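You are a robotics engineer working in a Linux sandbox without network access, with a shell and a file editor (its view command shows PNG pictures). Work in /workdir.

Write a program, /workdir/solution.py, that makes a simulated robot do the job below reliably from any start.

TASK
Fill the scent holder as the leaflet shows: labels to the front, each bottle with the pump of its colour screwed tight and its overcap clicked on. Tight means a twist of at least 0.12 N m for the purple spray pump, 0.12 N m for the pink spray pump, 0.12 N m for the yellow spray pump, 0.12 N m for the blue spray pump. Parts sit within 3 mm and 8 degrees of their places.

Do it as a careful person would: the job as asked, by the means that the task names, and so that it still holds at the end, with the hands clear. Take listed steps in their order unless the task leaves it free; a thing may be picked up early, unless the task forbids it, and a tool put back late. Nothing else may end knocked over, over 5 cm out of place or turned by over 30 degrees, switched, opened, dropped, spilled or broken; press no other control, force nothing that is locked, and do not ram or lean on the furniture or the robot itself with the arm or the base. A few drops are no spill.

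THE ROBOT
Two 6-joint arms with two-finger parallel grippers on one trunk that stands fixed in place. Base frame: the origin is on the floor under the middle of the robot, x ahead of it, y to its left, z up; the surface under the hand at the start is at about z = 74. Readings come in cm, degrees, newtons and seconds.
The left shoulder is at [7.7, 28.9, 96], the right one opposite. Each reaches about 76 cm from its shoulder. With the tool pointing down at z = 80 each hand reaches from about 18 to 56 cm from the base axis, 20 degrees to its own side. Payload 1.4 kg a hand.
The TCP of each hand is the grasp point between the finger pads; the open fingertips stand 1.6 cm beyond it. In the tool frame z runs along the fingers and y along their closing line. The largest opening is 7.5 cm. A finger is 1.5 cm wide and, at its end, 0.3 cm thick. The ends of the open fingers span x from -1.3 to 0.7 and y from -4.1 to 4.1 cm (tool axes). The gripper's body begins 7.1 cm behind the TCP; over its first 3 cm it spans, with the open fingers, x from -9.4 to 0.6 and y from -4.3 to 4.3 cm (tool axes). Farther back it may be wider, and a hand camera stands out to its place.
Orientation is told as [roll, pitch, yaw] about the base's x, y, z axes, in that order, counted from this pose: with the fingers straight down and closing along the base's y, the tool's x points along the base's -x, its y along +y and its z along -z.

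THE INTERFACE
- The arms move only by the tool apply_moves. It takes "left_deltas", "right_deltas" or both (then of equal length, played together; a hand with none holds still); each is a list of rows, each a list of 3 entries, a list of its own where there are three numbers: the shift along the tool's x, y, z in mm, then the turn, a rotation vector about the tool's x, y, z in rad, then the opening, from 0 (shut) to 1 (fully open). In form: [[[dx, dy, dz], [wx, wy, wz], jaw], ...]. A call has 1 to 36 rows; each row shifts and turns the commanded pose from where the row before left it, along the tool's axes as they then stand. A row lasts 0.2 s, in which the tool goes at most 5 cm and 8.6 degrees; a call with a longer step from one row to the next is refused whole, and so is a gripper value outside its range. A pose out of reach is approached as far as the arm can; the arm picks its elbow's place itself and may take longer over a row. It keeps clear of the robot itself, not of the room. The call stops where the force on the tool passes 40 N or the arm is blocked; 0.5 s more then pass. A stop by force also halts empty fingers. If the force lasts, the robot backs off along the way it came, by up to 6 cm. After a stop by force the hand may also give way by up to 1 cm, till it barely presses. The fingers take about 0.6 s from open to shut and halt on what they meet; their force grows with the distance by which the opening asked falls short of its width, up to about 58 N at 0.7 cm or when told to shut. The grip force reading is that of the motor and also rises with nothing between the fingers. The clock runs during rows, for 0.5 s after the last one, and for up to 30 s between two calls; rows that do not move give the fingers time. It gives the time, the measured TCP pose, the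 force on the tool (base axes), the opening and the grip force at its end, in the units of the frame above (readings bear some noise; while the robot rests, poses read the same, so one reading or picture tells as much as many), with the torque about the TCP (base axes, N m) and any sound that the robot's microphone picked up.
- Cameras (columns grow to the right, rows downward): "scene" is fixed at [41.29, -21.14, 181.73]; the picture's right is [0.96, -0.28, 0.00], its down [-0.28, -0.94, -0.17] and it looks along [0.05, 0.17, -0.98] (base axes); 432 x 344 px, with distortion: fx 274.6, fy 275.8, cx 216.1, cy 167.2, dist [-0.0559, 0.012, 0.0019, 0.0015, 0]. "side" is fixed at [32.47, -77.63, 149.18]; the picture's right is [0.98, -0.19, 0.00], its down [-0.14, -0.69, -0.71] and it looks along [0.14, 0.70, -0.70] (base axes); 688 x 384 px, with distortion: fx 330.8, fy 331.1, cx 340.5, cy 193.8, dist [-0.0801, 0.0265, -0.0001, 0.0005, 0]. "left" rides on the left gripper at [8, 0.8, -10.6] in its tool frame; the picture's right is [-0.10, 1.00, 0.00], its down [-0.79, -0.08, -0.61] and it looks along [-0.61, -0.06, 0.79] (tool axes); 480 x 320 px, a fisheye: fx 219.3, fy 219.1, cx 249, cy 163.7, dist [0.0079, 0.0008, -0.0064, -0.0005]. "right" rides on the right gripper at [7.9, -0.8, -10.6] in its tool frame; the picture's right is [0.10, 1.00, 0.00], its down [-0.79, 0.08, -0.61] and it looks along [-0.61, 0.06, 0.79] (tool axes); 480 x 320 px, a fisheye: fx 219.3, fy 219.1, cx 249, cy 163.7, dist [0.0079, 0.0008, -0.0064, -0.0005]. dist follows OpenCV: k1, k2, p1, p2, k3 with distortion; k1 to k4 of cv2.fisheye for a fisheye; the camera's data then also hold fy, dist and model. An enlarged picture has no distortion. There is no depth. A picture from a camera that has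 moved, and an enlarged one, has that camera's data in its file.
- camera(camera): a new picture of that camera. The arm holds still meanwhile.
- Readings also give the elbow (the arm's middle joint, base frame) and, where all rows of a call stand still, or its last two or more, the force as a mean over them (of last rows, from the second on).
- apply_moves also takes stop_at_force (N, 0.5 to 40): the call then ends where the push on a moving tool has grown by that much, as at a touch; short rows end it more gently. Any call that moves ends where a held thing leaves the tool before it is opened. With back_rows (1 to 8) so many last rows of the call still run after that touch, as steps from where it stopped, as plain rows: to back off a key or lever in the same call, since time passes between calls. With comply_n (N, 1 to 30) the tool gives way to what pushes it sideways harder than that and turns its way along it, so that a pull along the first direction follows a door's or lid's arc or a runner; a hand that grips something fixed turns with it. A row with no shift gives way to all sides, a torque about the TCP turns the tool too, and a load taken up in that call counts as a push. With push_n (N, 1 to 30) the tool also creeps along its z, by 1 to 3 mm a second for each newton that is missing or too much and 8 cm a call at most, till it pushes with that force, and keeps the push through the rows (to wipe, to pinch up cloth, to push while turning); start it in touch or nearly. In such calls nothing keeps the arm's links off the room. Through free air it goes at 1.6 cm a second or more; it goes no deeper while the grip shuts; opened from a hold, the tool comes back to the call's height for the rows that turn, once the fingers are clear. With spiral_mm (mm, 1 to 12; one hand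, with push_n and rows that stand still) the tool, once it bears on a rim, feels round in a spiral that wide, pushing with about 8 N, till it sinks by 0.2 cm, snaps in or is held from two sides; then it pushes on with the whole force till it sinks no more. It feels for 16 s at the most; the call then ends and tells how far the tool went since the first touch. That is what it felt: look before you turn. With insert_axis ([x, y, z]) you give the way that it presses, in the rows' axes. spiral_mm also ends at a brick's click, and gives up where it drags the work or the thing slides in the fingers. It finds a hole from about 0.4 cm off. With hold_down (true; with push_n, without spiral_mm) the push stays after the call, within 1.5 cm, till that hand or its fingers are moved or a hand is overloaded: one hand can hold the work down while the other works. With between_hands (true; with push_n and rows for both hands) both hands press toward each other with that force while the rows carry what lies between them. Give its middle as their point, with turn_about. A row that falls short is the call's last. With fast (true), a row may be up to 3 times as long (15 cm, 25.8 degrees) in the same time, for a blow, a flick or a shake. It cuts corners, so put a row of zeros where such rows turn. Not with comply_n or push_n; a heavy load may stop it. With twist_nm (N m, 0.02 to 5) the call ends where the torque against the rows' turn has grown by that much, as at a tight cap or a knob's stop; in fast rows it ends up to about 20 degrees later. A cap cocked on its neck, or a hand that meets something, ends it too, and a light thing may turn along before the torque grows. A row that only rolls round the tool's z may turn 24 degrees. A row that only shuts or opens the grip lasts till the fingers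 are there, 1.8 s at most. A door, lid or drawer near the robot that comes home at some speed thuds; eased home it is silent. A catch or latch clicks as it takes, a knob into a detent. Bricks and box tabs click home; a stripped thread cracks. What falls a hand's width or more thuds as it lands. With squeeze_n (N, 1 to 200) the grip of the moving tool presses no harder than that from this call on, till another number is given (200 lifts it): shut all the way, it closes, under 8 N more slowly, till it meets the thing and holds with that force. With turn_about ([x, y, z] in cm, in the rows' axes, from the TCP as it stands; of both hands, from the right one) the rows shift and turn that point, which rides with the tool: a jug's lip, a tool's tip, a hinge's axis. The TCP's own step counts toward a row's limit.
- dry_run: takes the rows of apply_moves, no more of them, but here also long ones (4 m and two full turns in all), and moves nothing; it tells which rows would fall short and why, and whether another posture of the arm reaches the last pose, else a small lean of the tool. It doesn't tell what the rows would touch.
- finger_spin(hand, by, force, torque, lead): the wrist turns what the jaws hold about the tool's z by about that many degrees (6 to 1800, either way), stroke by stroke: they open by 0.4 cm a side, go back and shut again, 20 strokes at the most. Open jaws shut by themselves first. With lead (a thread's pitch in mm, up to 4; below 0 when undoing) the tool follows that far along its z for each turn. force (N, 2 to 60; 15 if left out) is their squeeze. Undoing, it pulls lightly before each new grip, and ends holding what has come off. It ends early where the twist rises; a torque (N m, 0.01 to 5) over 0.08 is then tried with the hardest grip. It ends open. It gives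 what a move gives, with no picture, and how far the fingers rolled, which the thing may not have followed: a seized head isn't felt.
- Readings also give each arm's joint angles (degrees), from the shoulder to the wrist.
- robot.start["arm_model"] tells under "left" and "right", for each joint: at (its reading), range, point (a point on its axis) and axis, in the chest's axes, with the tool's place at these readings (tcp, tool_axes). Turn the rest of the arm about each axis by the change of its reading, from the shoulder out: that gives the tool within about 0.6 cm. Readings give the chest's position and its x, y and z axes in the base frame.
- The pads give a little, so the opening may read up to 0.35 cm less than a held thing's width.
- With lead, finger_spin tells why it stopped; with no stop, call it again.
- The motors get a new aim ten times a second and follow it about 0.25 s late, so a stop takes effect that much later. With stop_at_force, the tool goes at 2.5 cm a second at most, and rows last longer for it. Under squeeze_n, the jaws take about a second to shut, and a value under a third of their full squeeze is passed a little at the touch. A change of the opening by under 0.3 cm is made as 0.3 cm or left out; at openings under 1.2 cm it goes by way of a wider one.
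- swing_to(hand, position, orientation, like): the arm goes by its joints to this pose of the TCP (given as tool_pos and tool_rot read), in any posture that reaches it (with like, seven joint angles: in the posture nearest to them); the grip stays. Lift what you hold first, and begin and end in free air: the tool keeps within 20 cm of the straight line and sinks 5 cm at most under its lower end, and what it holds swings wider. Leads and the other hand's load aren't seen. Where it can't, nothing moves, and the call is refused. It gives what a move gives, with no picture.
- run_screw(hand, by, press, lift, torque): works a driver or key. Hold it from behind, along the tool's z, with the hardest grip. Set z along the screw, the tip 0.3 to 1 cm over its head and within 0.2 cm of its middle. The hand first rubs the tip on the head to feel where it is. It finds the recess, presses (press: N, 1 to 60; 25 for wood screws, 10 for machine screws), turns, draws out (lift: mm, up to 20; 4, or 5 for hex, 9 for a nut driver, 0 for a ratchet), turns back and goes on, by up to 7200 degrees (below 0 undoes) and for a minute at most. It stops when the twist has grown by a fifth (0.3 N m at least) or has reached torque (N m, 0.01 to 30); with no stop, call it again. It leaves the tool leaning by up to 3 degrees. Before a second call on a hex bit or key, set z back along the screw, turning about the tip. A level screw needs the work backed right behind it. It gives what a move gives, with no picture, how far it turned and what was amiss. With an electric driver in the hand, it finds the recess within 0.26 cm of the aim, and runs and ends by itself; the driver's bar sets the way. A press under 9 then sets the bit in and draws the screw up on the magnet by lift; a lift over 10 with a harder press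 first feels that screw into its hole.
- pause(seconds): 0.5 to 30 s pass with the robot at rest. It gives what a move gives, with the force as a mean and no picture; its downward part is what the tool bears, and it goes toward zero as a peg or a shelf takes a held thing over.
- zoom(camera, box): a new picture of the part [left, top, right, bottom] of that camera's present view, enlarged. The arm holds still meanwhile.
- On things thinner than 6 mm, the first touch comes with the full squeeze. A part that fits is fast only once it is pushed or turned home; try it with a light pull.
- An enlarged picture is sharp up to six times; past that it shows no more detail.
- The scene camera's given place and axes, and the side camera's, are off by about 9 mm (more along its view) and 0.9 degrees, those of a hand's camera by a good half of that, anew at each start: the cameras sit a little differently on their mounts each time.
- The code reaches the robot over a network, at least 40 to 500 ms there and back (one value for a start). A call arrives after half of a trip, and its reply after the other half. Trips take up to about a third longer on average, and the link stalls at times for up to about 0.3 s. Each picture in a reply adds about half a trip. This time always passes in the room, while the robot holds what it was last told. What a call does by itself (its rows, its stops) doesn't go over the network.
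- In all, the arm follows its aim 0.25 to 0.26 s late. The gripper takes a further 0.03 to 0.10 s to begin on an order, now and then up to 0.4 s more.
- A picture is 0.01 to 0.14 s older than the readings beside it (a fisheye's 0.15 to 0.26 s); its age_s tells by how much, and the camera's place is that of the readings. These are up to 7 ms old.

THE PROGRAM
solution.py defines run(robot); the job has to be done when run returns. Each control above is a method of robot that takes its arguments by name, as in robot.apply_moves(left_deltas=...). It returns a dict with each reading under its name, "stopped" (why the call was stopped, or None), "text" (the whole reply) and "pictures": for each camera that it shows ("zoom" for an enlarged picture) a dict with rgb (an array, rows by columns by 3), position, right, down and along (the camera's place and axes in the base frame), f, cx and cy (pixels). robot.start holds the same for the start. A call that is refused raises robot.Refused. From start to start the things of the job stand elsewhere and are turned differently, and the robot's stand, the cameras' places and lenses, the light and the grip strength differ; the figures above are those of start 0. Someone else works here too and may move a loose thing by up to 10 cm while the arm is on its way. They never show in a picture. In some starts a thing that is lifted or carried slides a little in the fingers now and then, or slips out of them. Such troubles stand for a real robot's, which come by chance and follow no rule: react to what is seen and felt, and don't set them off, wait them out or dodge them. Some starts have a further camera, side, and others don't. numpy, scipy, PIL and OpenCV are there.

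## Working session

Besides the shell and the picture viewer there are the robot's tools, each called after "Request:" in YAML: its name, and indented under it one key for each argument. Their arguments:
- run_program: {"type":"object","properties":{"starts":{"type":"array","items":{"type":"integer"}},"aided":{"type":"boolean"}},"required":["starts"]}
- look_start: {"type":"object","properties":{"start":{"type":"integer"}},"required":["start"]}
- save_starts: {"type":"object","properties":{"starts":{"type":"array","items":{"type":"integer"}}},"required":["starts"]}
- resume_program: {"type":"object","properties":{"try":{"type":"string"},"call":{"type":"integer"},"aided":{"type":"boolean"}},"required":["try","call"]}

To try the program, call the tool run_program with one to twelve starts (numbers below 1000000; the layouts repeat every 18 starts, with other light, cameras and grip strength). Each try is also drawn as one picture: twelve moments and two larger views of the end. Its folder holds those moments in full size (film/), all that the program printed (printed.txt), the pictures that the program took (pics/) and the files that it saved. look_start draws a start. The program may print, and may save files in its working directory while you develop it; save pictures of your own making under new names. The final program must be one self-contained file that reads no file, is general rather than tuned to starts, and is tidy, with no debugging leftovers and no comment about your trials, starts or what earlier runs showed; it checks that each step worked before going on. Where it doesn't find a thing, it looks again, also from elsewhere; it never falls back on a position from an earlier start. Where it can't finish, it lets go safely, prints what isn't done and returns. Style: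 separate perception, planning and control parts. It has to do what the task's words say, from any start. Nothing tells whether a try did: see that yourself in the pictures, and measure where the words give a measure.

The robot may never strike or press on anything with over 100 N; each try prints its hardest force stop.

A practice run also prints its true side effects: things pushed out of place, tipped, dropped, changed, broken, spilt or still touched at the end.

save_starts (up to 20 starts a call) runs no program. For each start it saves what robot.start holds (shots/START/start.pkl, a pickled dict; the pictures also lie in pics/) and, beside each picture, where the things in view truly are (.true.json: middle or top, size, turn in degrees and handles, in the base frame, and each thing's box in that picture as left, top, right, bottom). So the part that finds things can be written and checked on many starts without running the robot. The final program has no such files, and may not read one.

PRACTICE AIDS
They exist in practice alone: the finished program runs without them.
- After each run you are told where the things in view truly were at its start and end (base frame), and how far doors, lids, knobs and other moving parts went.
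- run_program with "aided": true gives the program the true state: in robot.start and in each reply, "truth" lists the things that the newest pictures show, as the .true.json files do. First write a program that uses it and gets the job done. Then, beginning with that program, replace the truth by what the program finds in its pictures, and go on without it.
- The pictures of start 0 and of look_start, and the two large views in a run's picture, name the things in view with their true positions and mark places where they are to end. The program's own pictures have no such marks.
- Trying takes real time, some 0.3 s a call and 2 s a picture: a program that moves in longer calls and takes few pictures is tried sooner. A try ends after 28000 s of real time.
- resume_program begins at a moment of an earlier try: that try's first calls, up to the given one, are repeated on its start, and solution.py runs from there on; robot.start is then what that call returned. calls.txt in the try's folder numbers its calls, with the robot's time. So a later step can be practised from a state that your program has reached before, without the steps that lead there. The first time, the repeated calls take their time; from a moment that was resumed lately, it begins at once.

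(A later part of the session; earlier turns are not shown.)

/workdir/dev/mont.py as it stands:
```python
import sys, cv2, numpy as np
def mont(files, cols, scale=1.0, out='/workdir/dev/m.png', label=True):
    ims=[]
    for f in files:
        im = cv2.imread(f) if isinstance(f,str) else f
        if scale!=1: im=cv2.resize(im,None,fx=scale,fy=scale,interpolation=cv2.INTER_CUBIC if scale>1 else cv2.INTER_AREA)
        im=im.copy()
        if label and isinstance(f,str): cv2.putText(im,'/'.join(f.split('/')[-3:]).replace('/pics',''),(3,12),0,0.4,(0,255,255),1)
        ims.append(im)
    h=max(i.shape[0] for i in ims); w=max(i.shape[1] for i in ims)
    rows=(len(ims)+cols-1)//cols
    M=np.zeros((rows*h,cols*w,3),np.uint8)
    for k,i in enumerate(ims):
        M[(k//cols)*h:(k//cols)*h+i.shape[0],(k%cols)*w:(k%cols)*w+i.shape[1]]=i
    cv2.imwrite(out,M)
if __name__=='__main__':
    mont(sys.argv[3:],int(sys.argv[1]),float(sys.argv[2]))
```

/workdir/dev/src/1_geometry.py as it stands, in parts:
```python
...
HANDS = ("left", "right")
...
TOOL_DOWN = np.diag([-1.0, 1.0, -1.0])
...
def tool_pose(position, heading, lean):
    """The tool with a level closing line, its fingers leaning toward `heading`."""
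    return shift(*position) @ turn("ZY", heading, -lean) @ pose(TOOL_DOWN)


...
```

View /workdir/dev/m.png

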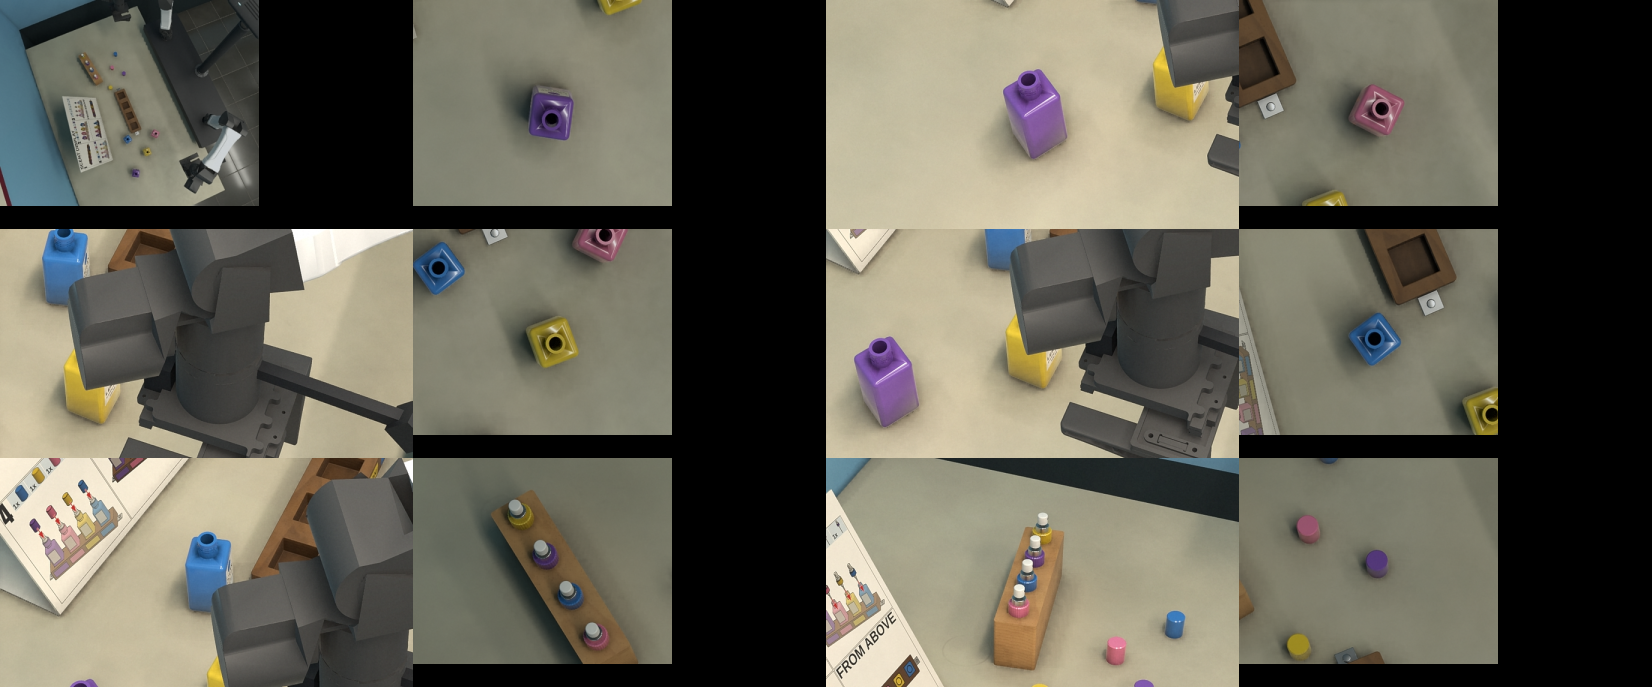

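```bash
cd /workdir; cat dev/src/1_geometry.py > solution.py; cat >> solution.py <<'E'

import pickle
def run(robot):
    log=[]
    for hand,s in zip(HANDS,(1,-1)):
        T=tool_pose((19,50*s,97),58*s,0)
        rot=Rotation.from_matrix(T[:3,:3]@TOOL_DOWN).as_euler('xyz',degrees=True)
        r=robot.swing_to(hand=hand,position=T[:3,3].tolist(),orientation=rot.tolist(),like=[58*s,0,0,105,75,90,0])
    h,w=robot.start['pictures']['scene']['rgb'].shape[:2]
    raw=robot.camera(camera='scene')['pictures']['scene']
    for i in range(3):
        for j in range(3):
            bw,bh=w/3+8,h/3+6.4
            x,y=i*(w-bw)/2,j*(h-bh)/2
            log.append(robot.zoom(camera='scene',box=[x,y,x+bw,y+bh])['pictures']['zoom'])
    pickle.dump(dict(start=robot.start,tiles=log,raw=raw,r=r),open('log.pkl','wb'))
E
python3 -c "import solution"
```

```text
(no output)
```

Request:
run_program:
  starts: [0,1,2,3,4,5,6,7,8]

```text
start 0: the program ran to its end; ended at 8 s after 12 calls; force stops 0; side effects: none; picture: runs/009_start0/film.png
truly, at the start (base frame, cm): purple scent bottle middle [50.6, 32.9, 78.9], turned -104.0 degrees; pink scent bottle middle [60.2, 10.0, 78.9], turned 167.0 degrees; yellow scent bottle middle [38.8, 13.2, 78.9], turned 13.0 degrees; blue scent bottle middle [51.0, 22.4, 78.9], turned -112.0 degrees; purple spray pump middle [54.6, -47.0, 80.0], turned -98.0 degrees; purple overcap middle [53.9, -28.9, 75.5], turned -115.0 degrees; pink spray pump middle [56.2, -35.9, 80.0], turned -98.0 degrees; pink overcap middle [40.7, -48.0, 75.5], turned 159.0 degrees; yellow spray pump middle [53.8, -52.5, 80.0], turned -98.0 degrees; yellow overcap middle [58.9, -21.9, 75.5], turned 32.0 degrees; blue spray pump middle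 [55.4, -41.4, 80.0], turned -98.0 degrees; blue overcap middle [35.3, -35.9, 75.5], turned -120.0 degrees; pump stand middle [55.0, -44.2, 77.7], turned -98.0 degrees
truly, at the end (base frame, cm): purple scent bottle middle [50.6, 32.9, 78.9], turned -104.0 degrees; pink scent bottle middle [60.2, 10.0, 78.9], turned 167.0 degrees; yellow scent bottle middle [38.8, 13.2, 78.9], turned 13.0 degrees; blue scent bottle middle [51.0, 22.4, 78.9], turned -112.0 degrees; purple spray pump middle [54.6, -47.0, 80.0], turned -98.0 degrees; purple overcap middle [53.9, -28.9, 75.5], turned -115.0 degrees; pink spray pump middle [56.2, -35.9, 80.0], turned -98.0 degrees; pink overcap middle [40.7, -48.0, 75.5], turned 159.0 degrees; yellow spray pump middle [53.8, -52.5, 80.0], turned -98.0 degrees; yellow overcap middle [58.9, -21.9, 75.5], turned 32.0 degrees; blue spray pump middle [55.4, -41.4, 80.0], turned -98.0 degrees; blue overcap middle [35.3, -35.9, 75.5], turned -120.0 degrees; pump stand middle [55.0, -44.2, 77.7], turned -98.0 degrees

start 1: the program ran to its end; ended at 6 s after 12 calls; force stops 0; side effects: none; picture: runs/009_start1/film.png
truly, at the start (base frame, cm): purple scent bottle middle [66.8, 29.3, 78.9], turned -93.0 degrees; pink scent bottle middle [40.2, 13.3, 78.9], turned -84.0 degrees; yellow scent bottle middle [40.2, 26.4, 78.9], turned -107.0 degrees; blue scent bottle middle [47.2, 16.7, 78.9], turned -72.0 degrees; purple spray pump middle [57.4, -42.5, 80.0], turned -71.0 degrees; purple overcap middle [39.3, -38.2, 75.5], turned -68.0 degrees; pink spray pump middle [53.8, -31.9, 80.0], turned -71.0 degrees; pink overcap middle [34.2, -41.7, 75.5], turned -66.0 degrees; yellow spray pump middle [59.2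, -47.8, 80.0], turned -71.0 degrees; yellow overcap middle [43.5, -31.0, 75.5], turned 150.0 degrees; blue spray pump middle [55.6, -37.2, 80.0], turned -71.0 degrees; blue overcap middle [41.7, -44.2, 75.5], turned -90.0 degrees; pump stand middle [56.5, -39.8, 77.7], turned -71.0 degrees
truly, at the end (base frame, cm): purple scent bottle middle [66.8, 29.3, 78.9], turned -93.0 degrees; pink scent bottle middle [40.2, 13.3, 78.9], turned -84.0 degrees; yellow scent bottle middle [40.2, 26.4, 78.9], turned -107.0 degrees; blue scent bottle middle [47.2, 16.7, 78.9], turned -72.0 degrees; purple spray pump middle [57.4, -42.5, 80.0], turned -71.0 degrees; purple overcap middle [39.3, -38.2, 75.5], turned -68.0 degrees; pink spray pump middle [53.8, -31.9, 80.0], turned -71.0 degrees; pink overcap middle [34.2, -41.7, 75.5], turned -66.0 degrees; yellow spray pump middle [59.2, -47.8, 80.0], turned -71.0 degrees; yellow overcap middle [43.5, -31.0, 75.5], turned 150.0 degrees; blue spray pump middle [55.6, -37.2, 80.0], turned -71.0 degrees; blue overcap middle [41.7, -44.2, 75.5], turned -90.0 degrees; pump stand middle [56.5, -39.8, 77.7], turned -71.0 degrees

start 2: the program ran to its end; ended at 9 s after 12 calls; force stops 0; side effects: none; picture: runs/009_start2/film.png
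truly, at the start (base frame, cm): purple scent bottle middle [60.9, 31.0, 78.9], turned -6.0 degrees; pink scent bottle middle [35.0, 25.5, 78.9], turned 174.0 degrees; yellow scent bottle middle [52.6, 33.4, 78.9], turned -40.0 degrees; blue scent bottle middle [45.7, 22.7, 78.9], turned -97.0 degrees; purple spray pump middle [58.2, -31.1, 80.0], turned -88.0 degrees; purple overcap middle [40.6, -26.6, 75.5], turned -113.0 degrees; pink spray pump middle [57.7, -19.9, 80.0], turned -88.0 degrees; pink overcap middle [34.6, -35.1, 75.5], turned -59.0 degrees; yellow spray pump middle [58.4, -36.7, 80.0], turned -88.0 degrees; yellow overcap middle [37.5, -15.2, 75.5], turned -104.0 degrees; blue spray pump middle [58.0, -25.5, 80.0], turned -88.0 degrees; blue overcap middle [36.1, -26.7, 75.5], turned -83.0 degrees; pump stand middle [58.1, -28.3, 77.7], turned -88.0 degrees
truly, at the end (base frame, cm): purple scent bottle middle [60.9, 31.0, 78.9], turned -6.0 degrees; pink scent bottle middle [35.0, 25.5, 78.9], turned 174.0 degrees; yellow scent bottle middle [52.6, 33.4, 78.9], turned -40.0 degrees; blue scent bottle middle [45.7, 22.7, 78.9], turned -97.0 degrees; purple spray pump middle [58.2, -31.1, 80.0], turned -88.0 degrees; purple overcap middle [40.6, -26.6, 75.5], turned -113.0 degrees; pink spray pump middle [57.7, -19.9, 80.0], turned -88.0 degrees; pink overcap middle [34.6, -35.1, 75.5], turned -59.0 degrees; yellow spray pump middle [58.4, -36.7, 80.0], turned -88.0 degrees; yellow overcap middle [37.5, -15.2, 75.5], turned -104.0 degrees; blue spray pump middle [58.0, -25.5, 80.0], turned -88.0 degrees; blue overcap middle [36.1, -26.7, 75.5], turned -83.0 degrees

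start 3: the program ran to its end; ended at 4 s after 12 calls; force stops 0; side effects: none; picture: runs/009_start3/film.png
truly, at the start (base frame, cm): purple scent bottle middle [57.9, 32.4, 78.9], turned -32.0 degrees; pink scent bottle middle [44.6, 19.3, 78.9], turned -133.0 degrees; yellow scent bottle middle [35.3, 15.0, 78.9], turned -148.0 degrees; blue scent bottle middle [60.6, 21.0, 78.9], turned -12.0 degrees; purple spray pump middle [56.5, -42.1, 80.0], turned -85.0 degrees; purple overcap middle [38.5, -36.3, 75.5], turned -83.0 degrees; pink spray pump middle [55.6, -30.9, 80.0], turned -85.0 degrees; pink overcap middle [37.6, -42.7, 75.5], turned -94.0 degrees; yellow spray pump middle [57.0, -47.6, 80.0], turned -85.0 degrees; yellow overcap middle [38.4, -16.0, 75.5], turned 101.0 degrees; blue spray pump middle [56.1, -36.5, 80.0], turned -85.0 degrees; blue overcap middle [42.9, -34.5, 75.5], turned -8.0 degrees; pump stand middle [56.3, -39.3, 77.7], turned -85.0 degrees
truly, at the end (base frame, cm): purple scent bottle middle [57.9, 32.4, 78.9], turned -32.0 degrees; pink scent bottle middle [44.6, 19.3, 78.9], turned -133.0 degrees; yellow scent bottle middle [35.3, 15.0, 78.9], turned -148.0 degrees; blue scent bottle middle [60.6, 21.0, 78.9], turned -12.0 degrees; purple spray pump middle [56.5, -42.1, 80.0], turned -85.0 degrees; purple overcap middle [38.5, -36.3, 75.5], turned -83.0 degrees; pink spray pump middle [55.6, -30.9, 80.0], turned -85.0 degrees; pink overcap middle [37.6, -42.7, 75.5], turned -94.0 degrees; yellow spray pump middle [57.0, -47.6, 80.0], turned -85.0 degrees; yellow overcap middle [38.4, -16.0, 75.5], turned 101.0 degrees; blue spray pump middle [56.1, -36.5, 80.0], turned -85.0 degrees;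 blue overcap middle [42.9, -34.5, 75.5], turned -8.0 degrees; pump stand middle [56.3, -39.3, 77.7], turned -85.0 degrees

start 4: the program ran to its end; ended at 4 s after 12 calls; force stops 0; side effects: none; picture: runs/009_start4/film.png
truly, at the start (base frame, cm): purple scent bottle middle [61.7, 31.0, 78.9], turned -95.0 degrees; pink scent bottle middle [38.5, 21.3, 78.9], turned -119.0 degrees; yellow scent bottle middle [43.0, 29.0, 78.9], turned -120.0 degrees; blue scent bottle middle [49.6, 20.9, 78.9], turned -133.0 degrees; purple spray pump middle [55.6, -37.8, 80.0], turned -78.0 degrees; purple overcap middle [38.8, -33.7, 75.5], turned -99.0 degrees; pink spray pump middle [53.3, -26.8, 80.0], turned -78.0 degrees; pink overcap middle [32.9, -44.6, 75.5], turned -79.0 degrees; yellow spray pump middle [56.7, -43.3, 80.0], turned -78.0 degrees; yellow overcap middle [37.9, -26.7, 75.5], turned -127.0 degrees; blue spray pump middle [54.4, -32.3, 80.0], turned -78.0 degrees; blue overcap middle [32.8, -32.9, 75.5], turned 121.0 degrees; pump stand middle [55.0, -35.1, 77.7], turned -78.0 degrees
truly, at the end (base frame, cm): purple scent bottle middle [61.7, 31.0, 78.9], turned -95.0 degrees; pink scent bottle middle [38.5, 21.3, 78.9], turned -119.0 degrees; yellow scent bottle middle [43.0, 29.0, 78.9], turned -120.0 degrees; blue scent bottle middle [49.6, 20.9, 78.9], turned -133.0 degrees; purple spray pump middle [55.6, -37.8, 80.0], turned -78.0 degrees; purple overcap middle [38.8, -33.7, 75.5], turned -99.0 degrees; pink spray pump middle [53.3, -26.8, 80.0], turned -78.0 degrees; pink overcap middle [32.9, -44.6, 75.5], turned -79.0 degrees; yellow spray pump middle [56.7, -43.3, 80.0], turned -78.0 degrees; yellow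 overcap middle [37.9, -26.7, 75.5], turned -127.0 degrees; blue spray pump middle [54.4, -32.3, 80.0], turned -78.0 degrees; blue overcap middle [32.8, -32.9, 75.5], turned 121.0 degrees; pump stand middle [55.0, -35.1, 77.7], turned -78.0 degrees

start 5: the program ran to its end; ended at 5 s after 12 calls; force stops 0; side effects: none; picture: runs/009_start5/film.png
truly, at the start (base frame, cm): purple scent bottle middle [58.0, 30.3, 78.9], turned -61.0 degrees; pink scent bottle middle [39.7, 20.8, 78.9], turned -90.0 degrees; yellow scent bottle middle [37.3, 36.1, 78.9], turned -55.0 degrees; blue scent bottle middle [48.0, 25.0, 78.9], turned -151.0 degrees; purple spray pump middle [58.5, -39.2, 80.0], turned -63.0 degrees; purple overcap middle [37.8, -20.1, 75.5], turned -83.0 degrees; pink spray pump middle [53.5, -29.2, 80.0], turned -63.0 degrees; pink overcap middle [34.7, -38.2, 75.5], turned -119.0 degrees; yellow spray pump middle [61.0, -44.2, 80.0], turned -63.0 degrees; yellow overcap middle [51.5, -19.6, 75.5], turned -51.0 degrees; blue spray pump middle [56.0, -34.2, 80.0], turned -63.0 degrees; blue overcap middle [35.7, -29.0, 75.5], turned -109.0 degrees; pump stand middle [57.3, -36.7, 77.7], turned -63.0 degrees
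truly, at the end (base frame, cm): purple scent bottle middle [58.0, 30.3, 78.9], turned -61.0 degrees; pink scent bottle middle [39.7, 20.8, 78.9], turned -90.0 degrees; yellow scent bottle middle [37.3, 36.1, 78.9], turned -55.0 degrees; blue scent bottle middle [48.0, 25.0, 78.9], turned -151.0 degrees; purple spray pump middle [58.5, -39.2, 80.0], turned -63.0 degrees; purple overcap middle [37.8, -20.1, 75.5], turned -83.0 degrees; pink spray pump middle [53.5, -29.2, 80.0], turned -63.0 degrees; pink overcap middle [34.7, -38.2, 75.5], turned -119.0 degrees; yellow spray pump middle [61.0, -44.2, 80.0], turned -63.0 degrees; yellow overcap middle [51.5, -19.6, 75.5], turned -51.0 degrees; blue spray pump middle [56.0, -34.2, 80.0], turned -63.0 degrees; blue overcap middle [35.7, -29.0, 75.5], turned -109.0 degrees; pump stand middle [57.3, -36.7, 77.7], turned -63.0 degrees

start 6: the program ran to its end; ended at 7 s after 12 calls; force stops 0; side effects: none; picture: runs/009_start6/film.png
truly, at the start (base frame, cm): purple scent bottle middle [53.6, 33.5, 78.9], turned -49.0 degrees; pink scent bottle middle [57.8, 7.2, 78.9], turned -90.0 degrees; yellow scent bottle middle [45.7, 17.9, 78.9], turned -179.0 degrees; blue scent bottle middle [57.1, 17.4, 78.9], turned -87.0 degrees; purple spray pump middle [53.9, -41.7, 80.0], turned -90.0 degrees; purple overcap middle [41.2, -24.7, 75.5], turned -74.0 degrees; pink spray pump middle [53.8, -30.5, 80.0], turned -90.0 degrees; pink overcap middle [35.0, -39.9, 75.5], turned -116.0 degrees; yellow spray pump middle [53.9, -47.3, 80.0], turned -90.0 degrees; yellow overcap middle [43.1, -29.6, 75.5], turned -119.0 degrees; blue spray pump middle [53.9, -36.1, 80.0], turned -90.0 degrees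; blue overcap middle [36.4, -31.8, 75.5], turned -82.0 degrees; pump stand middle [53.9, -38.9, 77.7], turned -90.0 degrees
truly, at the end (base frame, cm): purple scent bottle middle [53.6, 33.5, 78.9], turned -49.0 degrees; pink scent bottle middle [57.8, 7.2, 78.9], turned -90.0 degrees; yellow scent bottle middle [45.7, 17.9, 78.9], turned -179.0 degrees; blue scent bottle middle [57.1, 17.4, 78.9], turned -87.0 degrees; purple spray pump middle [53.9, -41.7, 80.0], turned -90.0 degrees; purple overcap middle [41.2, -24.7, 75.5], turned -74.0 degrees; pink spray pump middle [53.8, -30.5, 80.0], turned -90.0 degrees; pink overcap middle [35.0, -39.9, 75.5], turned -116.0 degrees; yellow spray pump middle [53.9, -47.3, 80.0], turned -90.0 degrees; yellow overcap middle [43.1, -29.6, 75.5], turned -119.0 degrees; blue spray pump middle [53.9, -36.1, 80.0], turned -90.0 degrees; blue overcap middle [36.4, -31.8, 75.5], turned -82.0 degrees; pump stand middle [53.9, -38.9, 77.7], turned -90.0 degrees

start 7: the program ran to its end; ended at 4 s after 12 calls; force stops 0; side effects: none; picture: runs/009_start7/film.png
truly, at the start (base frame, cm): purple scent bottle middle [62.0, 29.2, 78.9], turned -67.0 degrees; pink scent bottle middle [33.8, 14.1, 78.9], turned 148.0 degrees; yellow scent bottle middle [51.4, 29.1, 78.9], turned -20.0 degrees; blue scent bottle middle [51.7, 21.2, 78.9], turned 110.0 degrees; purple spray pump middle [52.8, -36.0, 80.0], turned -97.0 degrees; purple overcap middle [33.9, -17.8, 75.5], turned -65.0 degrees; pink spray pump middle [54.1, -24.9, 80.0], turned -97.0 degrees; pink overcap middle [38.9, -35.9, 75.5], turned -63.0 degrees; yellow spray pump middle [52.1, -41.6, 80.0], turned -97.0 degrees; yellow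 overcap middle [38.3, -23.9, 75.5], turned -83.0 degrees; blue spray pump middle [53.4, -30.5, 80.0], turned -97.0 degrees; blue overcap middle [43.4, -41.7, 75.5], turned -103.0 degrees; pump stand middle [53.1, -33.3, 77.7], turned -97.0 degrees
truly, at the end (base frame, cm): purple scent bottle middle [62.0, 29.2, 78.9], turned -67.0 degrees; pink scent bottle middle [33.8, 14.1, 78.9], turned 148.0 degrees; yellow scent bottle middle [51.4, 29.1, 78.9], turned -20.0 degrees; blue scent bottle middle [51.7, 21.2, 78.9], turned 110.0 degrees; purple spray pump middle [52.8, -36.0, 80.0], turned -97.0 degrees; purple overcap middle [33.9, -17.8, 75.5], turned -65.0 degrees; pink spray pump middle [54.1, -24.9, 80.0], turned -97.0 degrees; pink overcap middle [38.9, -35.9, 75.5], turned -63.0 degrees; yellow spray pump middle [52.1, -41.6, 80.0], turned -97.0 degrees; yellow overcap middle [38.3, -23.9, 75.5], turned -83.0 degrees; blue spray pump middle [53.4, -30.5, 80.0], turned -97.0 degrees; blue overcap middle [43.4, -41.7, 75.5], turned -103.0 degrees; pump stand middle [53.1, -33.3, 77.7], turned -97.0 degrees

start 8: the program ran to its end; ended at 4 s after 12 calls; force stops 0; side effects: none; picture: runs/009_start8/film.png
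truly, at the start (base frame, cm): purple scent bottle middle [70.0, 25.6, 78.9], turned -102.0 degrees; pink scent bottle middle [50.8, 30.3, 78.9], turned 113.0 degrees; yellow scent bottle middle [33.6, 27.3, 78.9], turned -45.0 degrees; blue scent bottle middle [60.5, 16.3, 78.9], turned 102.0 degrees; purple spray pump middle [54.2, -33.7, 80.0], turned -104.0 degrees; purple overcap middle [37.0, -23.3, 75.5], turned -125.0 degrees; pink spray pump middle [56.9, -22.9, 80.0], turned -104.0 degrees; pink overcap middle [33.5, -32.5, 75.5], turned -102.0 degrees; yellow spray pump middle [52.8, -39.2, 80.0], turned -104.0 degrees; yellow overcap middle [42.2, -6.7, 75.5], turned -52.0 degrees; blue spray pump middle [55.5, -28.3, 80.0], turned -104.0 degrees; blue overcap middle [39.4, -31.1, 75.5], turned -5.0 degrees; pump stand middle [54.8, -31.0, 77.7], turned -104.0 degrees
truly, at the end (base frame, cm): purple scent bottle middle [70.0, 25.6, 78.9], turned -102.0 degrees; pink scent bottle middle [50.8, 30.3, 78.9], turned 113.0 degrees; yellow scent bottle middle [33.6, 27.3, 78.9], turned -45.0 degrees; blue scent bottle middle [60.5, 16.3, 78.9], turned 102.0 degrees; purple spray pump middle [54.2, -33.7, 80.0], turned -104.0 degrees; purple overcap middle [37.0, -23.3, 75.5], turned -125.0 degrees; pink spray pump middle [56.9, -22.9, 80.0], turned -104.0 degrees; pink overcap middle [33.5, -32.5, 75.5], turned -102.0 degrees; yellow spray pump middle [52.8, -39.2, 80.0], turned -104.0 degrees; yellow overcap middle [42.2, -6.7, 75.5], turned -52.0 degrees; blue spray pump middle [55.5, -28.3, 80.0], turned -104.0 degrees; blue overcap middle [39.4, -31.1, 75.5], turned -5.0 degrees; pump stand middle [54.8, -31.0, 77.7], turned -104.0 degrees
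```

```bash
cd /workdir/dev; python3 - <<'E'
import pickle, numpy as np, json, cv2, glob
from mont import mont
ims=[]
for s in (0,2,5,6,8,3):
    L=pickle.load(open(f'../runs/009_start{s}/log.pkl','rb'))
    raw=L['raw'];h,w=raw['rgb'].shape[:2];k=3
    F=raw['f']*k;c=np.array([w,h])*k/2
    out=np.zeros((h*k,w*k,3),np.uint8)
    for t in L['tiles']:
        a=F/t['f'];M=np.array([[a,0,c[0]-a*t['cx']],[0,a,c[1]-a*t['cy']]])
        cv2.warpAffine(t['rgb'],M,out.shape[1::-1],out,cv2.INTER_LINEAR,cv2.BORDER_TRANSPARENT)
    ims.append(out[...,::-1]); print(h,w,L['tiles'][0]['rgb'].shape,[round(t['f']/raw['f'],2) for t in L['tiles']][:5])
    for f in glob.glob(f'../shots/{s}/pics/*scene*.true.json'):
        t=json.load(open(f))
        for x in (t if isinstance(t,list) else t['things']): 
            if not any(k in x['name'] for k in ('bottle','pump','cap')): print(x)
mont(ims,3,0.5)
E
```

```text
344 432 (343, 432, 3) [2.64, 2.69, 2.65, 2.74, 2.82]
344 432 (343, 432, 3) [2.67, 2.72, 2.68, 2.76, 2.83]
344 432 (343, 432, 3) [2.7, 2.74, 2.71, 2.77, 2.83]
344 432 (343, 432, 3) [2.69, 2.74, 2.7, 2.77, 2.83]
344 432 (343, 432, 3) [2.7, 2.74, 2.71, 2.78, 2.83]
344 432 (343, 432, 3) [2.67, 2.72, 2.68, 2.76, 2.83]
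```

View /workdir/dev/m.png

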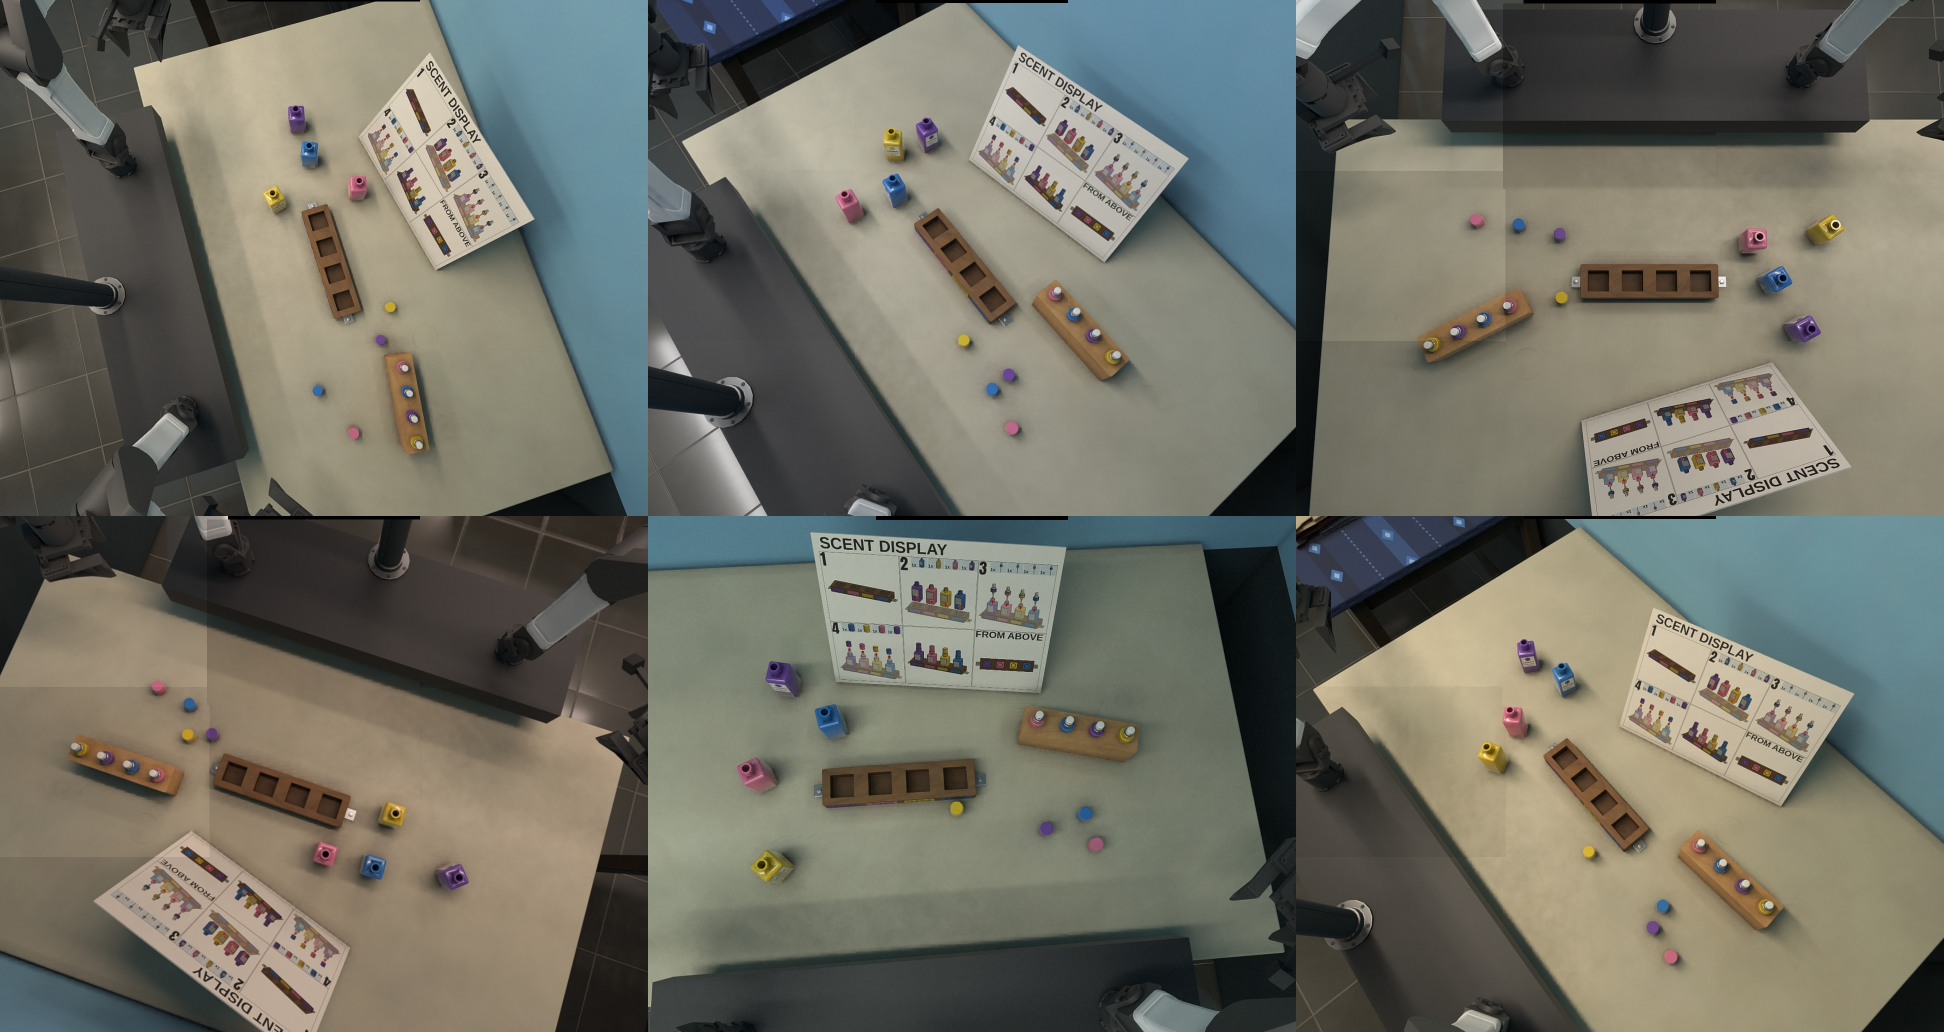

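```bash
cd /workdir/dev; python3 - <<'E'
import pickle, numpy as np, json, cv2, glob
for s in (0,2,5,6,8,3):
    for f in sorted(glob.glob(f'../shots/{s}/pics/*.true.json')+glob.glob(f'../shots/{s}/*.true.json')):
        t=json.load(open(f)); t=t if isinstance(t,list) else t['things']
        for x in t:
            if not any(k in x['name'] for k in ('bottle','pump','cap')): print(s,f[-20:],x)
    S=pickle.load(open(f'../shots/{s}/start.pkl','rb')); print(s,[x['name'] for x in S.get('truth',[]) if 'leaf' in x['name']])
E
grep -l leaflet ../runs/*/* ../shots/*/*/* 2>/dev/null | head
```

```text
0 []
2 []
5 []
6 []
8 []
3 []
../runs/007_start12/log.pkl
../runs/007_start7/log.pkl
../runs/008_start7/log.pkl
```

```bash
cd /workdir/dev; python3 - <<'E'
import pickle, numpy as np, cv2
from mont import mont
from scipy.optimize import least_squares
from scipy.spatial.transform import Rotation as Rot
for r in ('007_start12','007_start7'):
    L=pickle.load(open(f'../runs/{r}/log.pkl','rb'))
    seen=set()
    for e in [dict(r=L['start'])]+L['log']:
        for x in e['r'].get('truth',[]) or []:
            if 'leaf' in x['name'] and not seen: print(r,x); seen.add(1)
# corners read from the mosaics (half scale): bottom-left, bottom-right, top-right, top-left
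C={0:[(359,137),(436,269),(534,219),(430,53)],2:[(969-648,160),(1106-648,262),(1188-648,159),(1018-648,46)],
   8:[(834-648,682-516),(1041-648,693-516),(1066-648,547-516),(810-648,533-516)],3:[(1619-1296,724-516),(1781-1296,806-516),(1854-1296,694-516),(1654-1296,609-516)]}
for s,c in C.items():
    raw=pickle.load(open(f'../runs/009_start{s}/log.pkl','rb'))['raw'];R=np.array([raw['right'],raw['down'],raw['along']]);F=raw['f']*1.5
    def res(x):
        P=np.array([[0,21,0],[0,-21,0],[x[3],-21,x[4]],[x[3],21,x[4]]])@Rot.from_euler('z',x[2],degrees=True).as_matrix().T+[x[0],x[1],74]
        d=(P-raw['position'])@R.T
        return (np.array([324,258])+F*d[:,:2]/d[:,2:]-c).ravel()
    o=least_squares(res,[70,0,0,10,26]);print(s,o.x.round(1),abs(o.fun).max().round(1))
E
```

```text
007_start12 {'name': 'leaflet', 'centre': [76.2, 7.3, 87.3], 'size': [42.0, 19.3, 26.5], 'yaw': -96.0, 'tilt': 0, 'foot_top_z': [74.0, 100.5]}
007_start7 {'name': 'leaflet', 'centre': [79.2, -9.4, 87.3], 'size': [42.0, 19.3, 26.5], 'yaw': -73.0, 'tilt': 0, 'foot_top_z': [74.0, 100.5]}
0 [70.1  6.2 11.  14.7 26.6] 1.2
2 [69.8  5.4 11.4 15.  25.8] 1.8
8 [66.9 -2.8 -8.1 15.  26.8] 4.3
3 [ 73.4 -13.9  20.4  14.   26.6] 1.4
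```

```bash
cd /workdir/dev; cat t5.py | head -70
```

```text
from shapefit import *
from kin import rot_read
def fingers(w,g):
    o=[]
    for s in (1,-1):
        sec=lambda z,x0,x1,y0,y1:[[x,s*(w/2+y),z] for x in (x0,x1) for y in (y0,y1)]
        A=sec(1.6,g['x0'],0.6,g['i0'],g['t0']);B=sec(g['zk'],g['x1'],g['xf1'],g['i1'],g['t1']);C=sec(-4.0,g['x2'],g['xf2'],g['i2'],g['t2'])
        o+=[Solid(A+B,'dark'),Solid(B+C,'dark')]
    return o
g=dict(x0=-.4,i0=0,t0=.25,zk=-.6,x1=-2.1,xf1=.6,i1=0,t1=.6,x2=-5.5,xf2=.6,i2=.2,t2=1.9)
groups=[]
for run in ('007_start7','007_start12'):
    D=pickle.load(open(f'../runs/{run}/log.pkl','rb'))
    for h in ('left','right'):
        V=[]
        for l in D['log']:
            if l['tag']=='move' and l['hand']==h: r=l['r']
            if l['tag']=='fingersz' and l['cam']==h and r[h+'_gripper_width']>1:
                pic=Pic(l['r']['pictures']['zoom'],gain_of(D['start'],h)); V.append((pic,r[h+'_gripper_width'])); T0=inv(pic.T)@pose(rot_read(r[h+'_tool_rot']),r[h+'_tool_pos'])
        T=fit(V[1][0],fingers(V[1][1],g),T0,[.4,.4,.4,.3,.3,.3],reaches=(40,30,20,12,6))[0]
        groups.append(dict(V=V,T0=T0,T=T,sig=[.4,.4,.4,.4,.4,.4]))
D=pickle.load(open(f'../runs/008_start7/log.pkl','rb'))
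for l in D['log']:
    if l['tag'] in('line','fine'): r=l['r']
    if l['tag']=='finger':
        pic=Pic(l['r']['pictures']['zoom'],gain_of(D['start'],'left'));w=r['right_gripper_width'];T0=inv(pic.T)@pose(rot_read(r['right_tool_rot']),r['right_tool_pos'])
        T=max((fit(pic,fingers(w,g),T0,[1,1,1,2,2,2],reaches=(40,30,20,12,6),start=pose(None,(a,b,0))@T0) for a in (-2,-1,0,1,2) for b in (-3,-2,-1,0,1,2,3)),key=lambda r:r[2])[0]
        groups.append(dict(V=[(pic,w)],T0=T,T=T,sig=[1,1,1,2,2,2]))
names=list(g);g0=dict(g);ps=.5
for reach in (16,12,8,6,4,4,3,3):
    H=np.eye(len(names))/ps**2; b=np.array([g0[n]-g[n] for n in names])/ps**2; back=[]
    for it in groups:
        T=it['T'];JJ=[];SS=[];W=[];RR=[];it['O']=[]
        for pic,wd in it['V']:
            sh=fingers(wd,g);O=outline(pic,sh,T)
            for o in O:
                k=o['P'][:,2]>-3.8
                for key in 'ijtPxn': o[key]=o[key][k]
                o['rim']=0
            O=[o for o in O if len(o['t'])];it['O'].append(O)
            for o in O: o['off'],o['q']=edges(pic,o,reach)
            P,n,r,q=(np.concatenate([o[k] for o in O]) for k in ('P','n','off','q'));sc=max(.7,reach/3);W.append(q/(1+(r/sc)**2)**2/(sc*sc*6));Pc=app(T,P);RR.append(r)
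            gg=np.c_[n,-(n*Pc[:,:2]).sum(1)/Pc[:,2]]*pic.f/Pc[:,2:]@T[:3,:3]; JJ.append(np.c_[gg,np.cross(P,gg)]);Js=[]
            for nm in names:
                s2=fingers(wd,{**g,nm:g[nm]+1e-3}); P2=np.concatenate([s2[o['k']].pts[o['i']]*(1-o['t'][:,None])+s2[o['k']].pts[o['j']]*o['t'][:,None] for o in O]); Js.append(((P2-P)*gg).sum(1)/1e-3)
            SS.append(np.array(Js).T)
        J,Js,w,r=map(np.concatenate,(JJ,SS,W,RR));Wp=np.diag(1/np.r_[it['sig'][:3],np.radians(it['sig'][3:])]**2)
        A=np.linalg.inv(J.T@(J*w[:,None])+Wp);B=J.T@(Js*w[:,None]);bp=J.T@(w*r)-Wp@untwist(inv(it['T0'])@T)
        H+=Js.T@(Js*w[:,None])-B.T@A@B; b+=Js.T@(w*r)-B.T@A@bp; back.append((A,B,bp))
    d=np.linalg.solve(H,b)
    for it,k in zip(groups,back): it['T']=it['T']@twist(k[0]@(k[2]-k[1]@d))
    for n,x in zip(names,d): g[n]+=x
print({n:round(float(v),2) for n,v in g.items()})
for it in groups[:4]: x=untwist(it['T0']@inv(it['T'])*1); x=untwist(inv(it['T0'])@it['T']); print(x[:3].round(2),np.degrees(x[3:]).round(1),[v[1] for v in it['V']])
mont([draw(groups[a]['V'][b][0],[groups[a]['O'][b]],1) for a,b in ((0,1),(3,0),(4,0),(6,0))],4,0.8)
```

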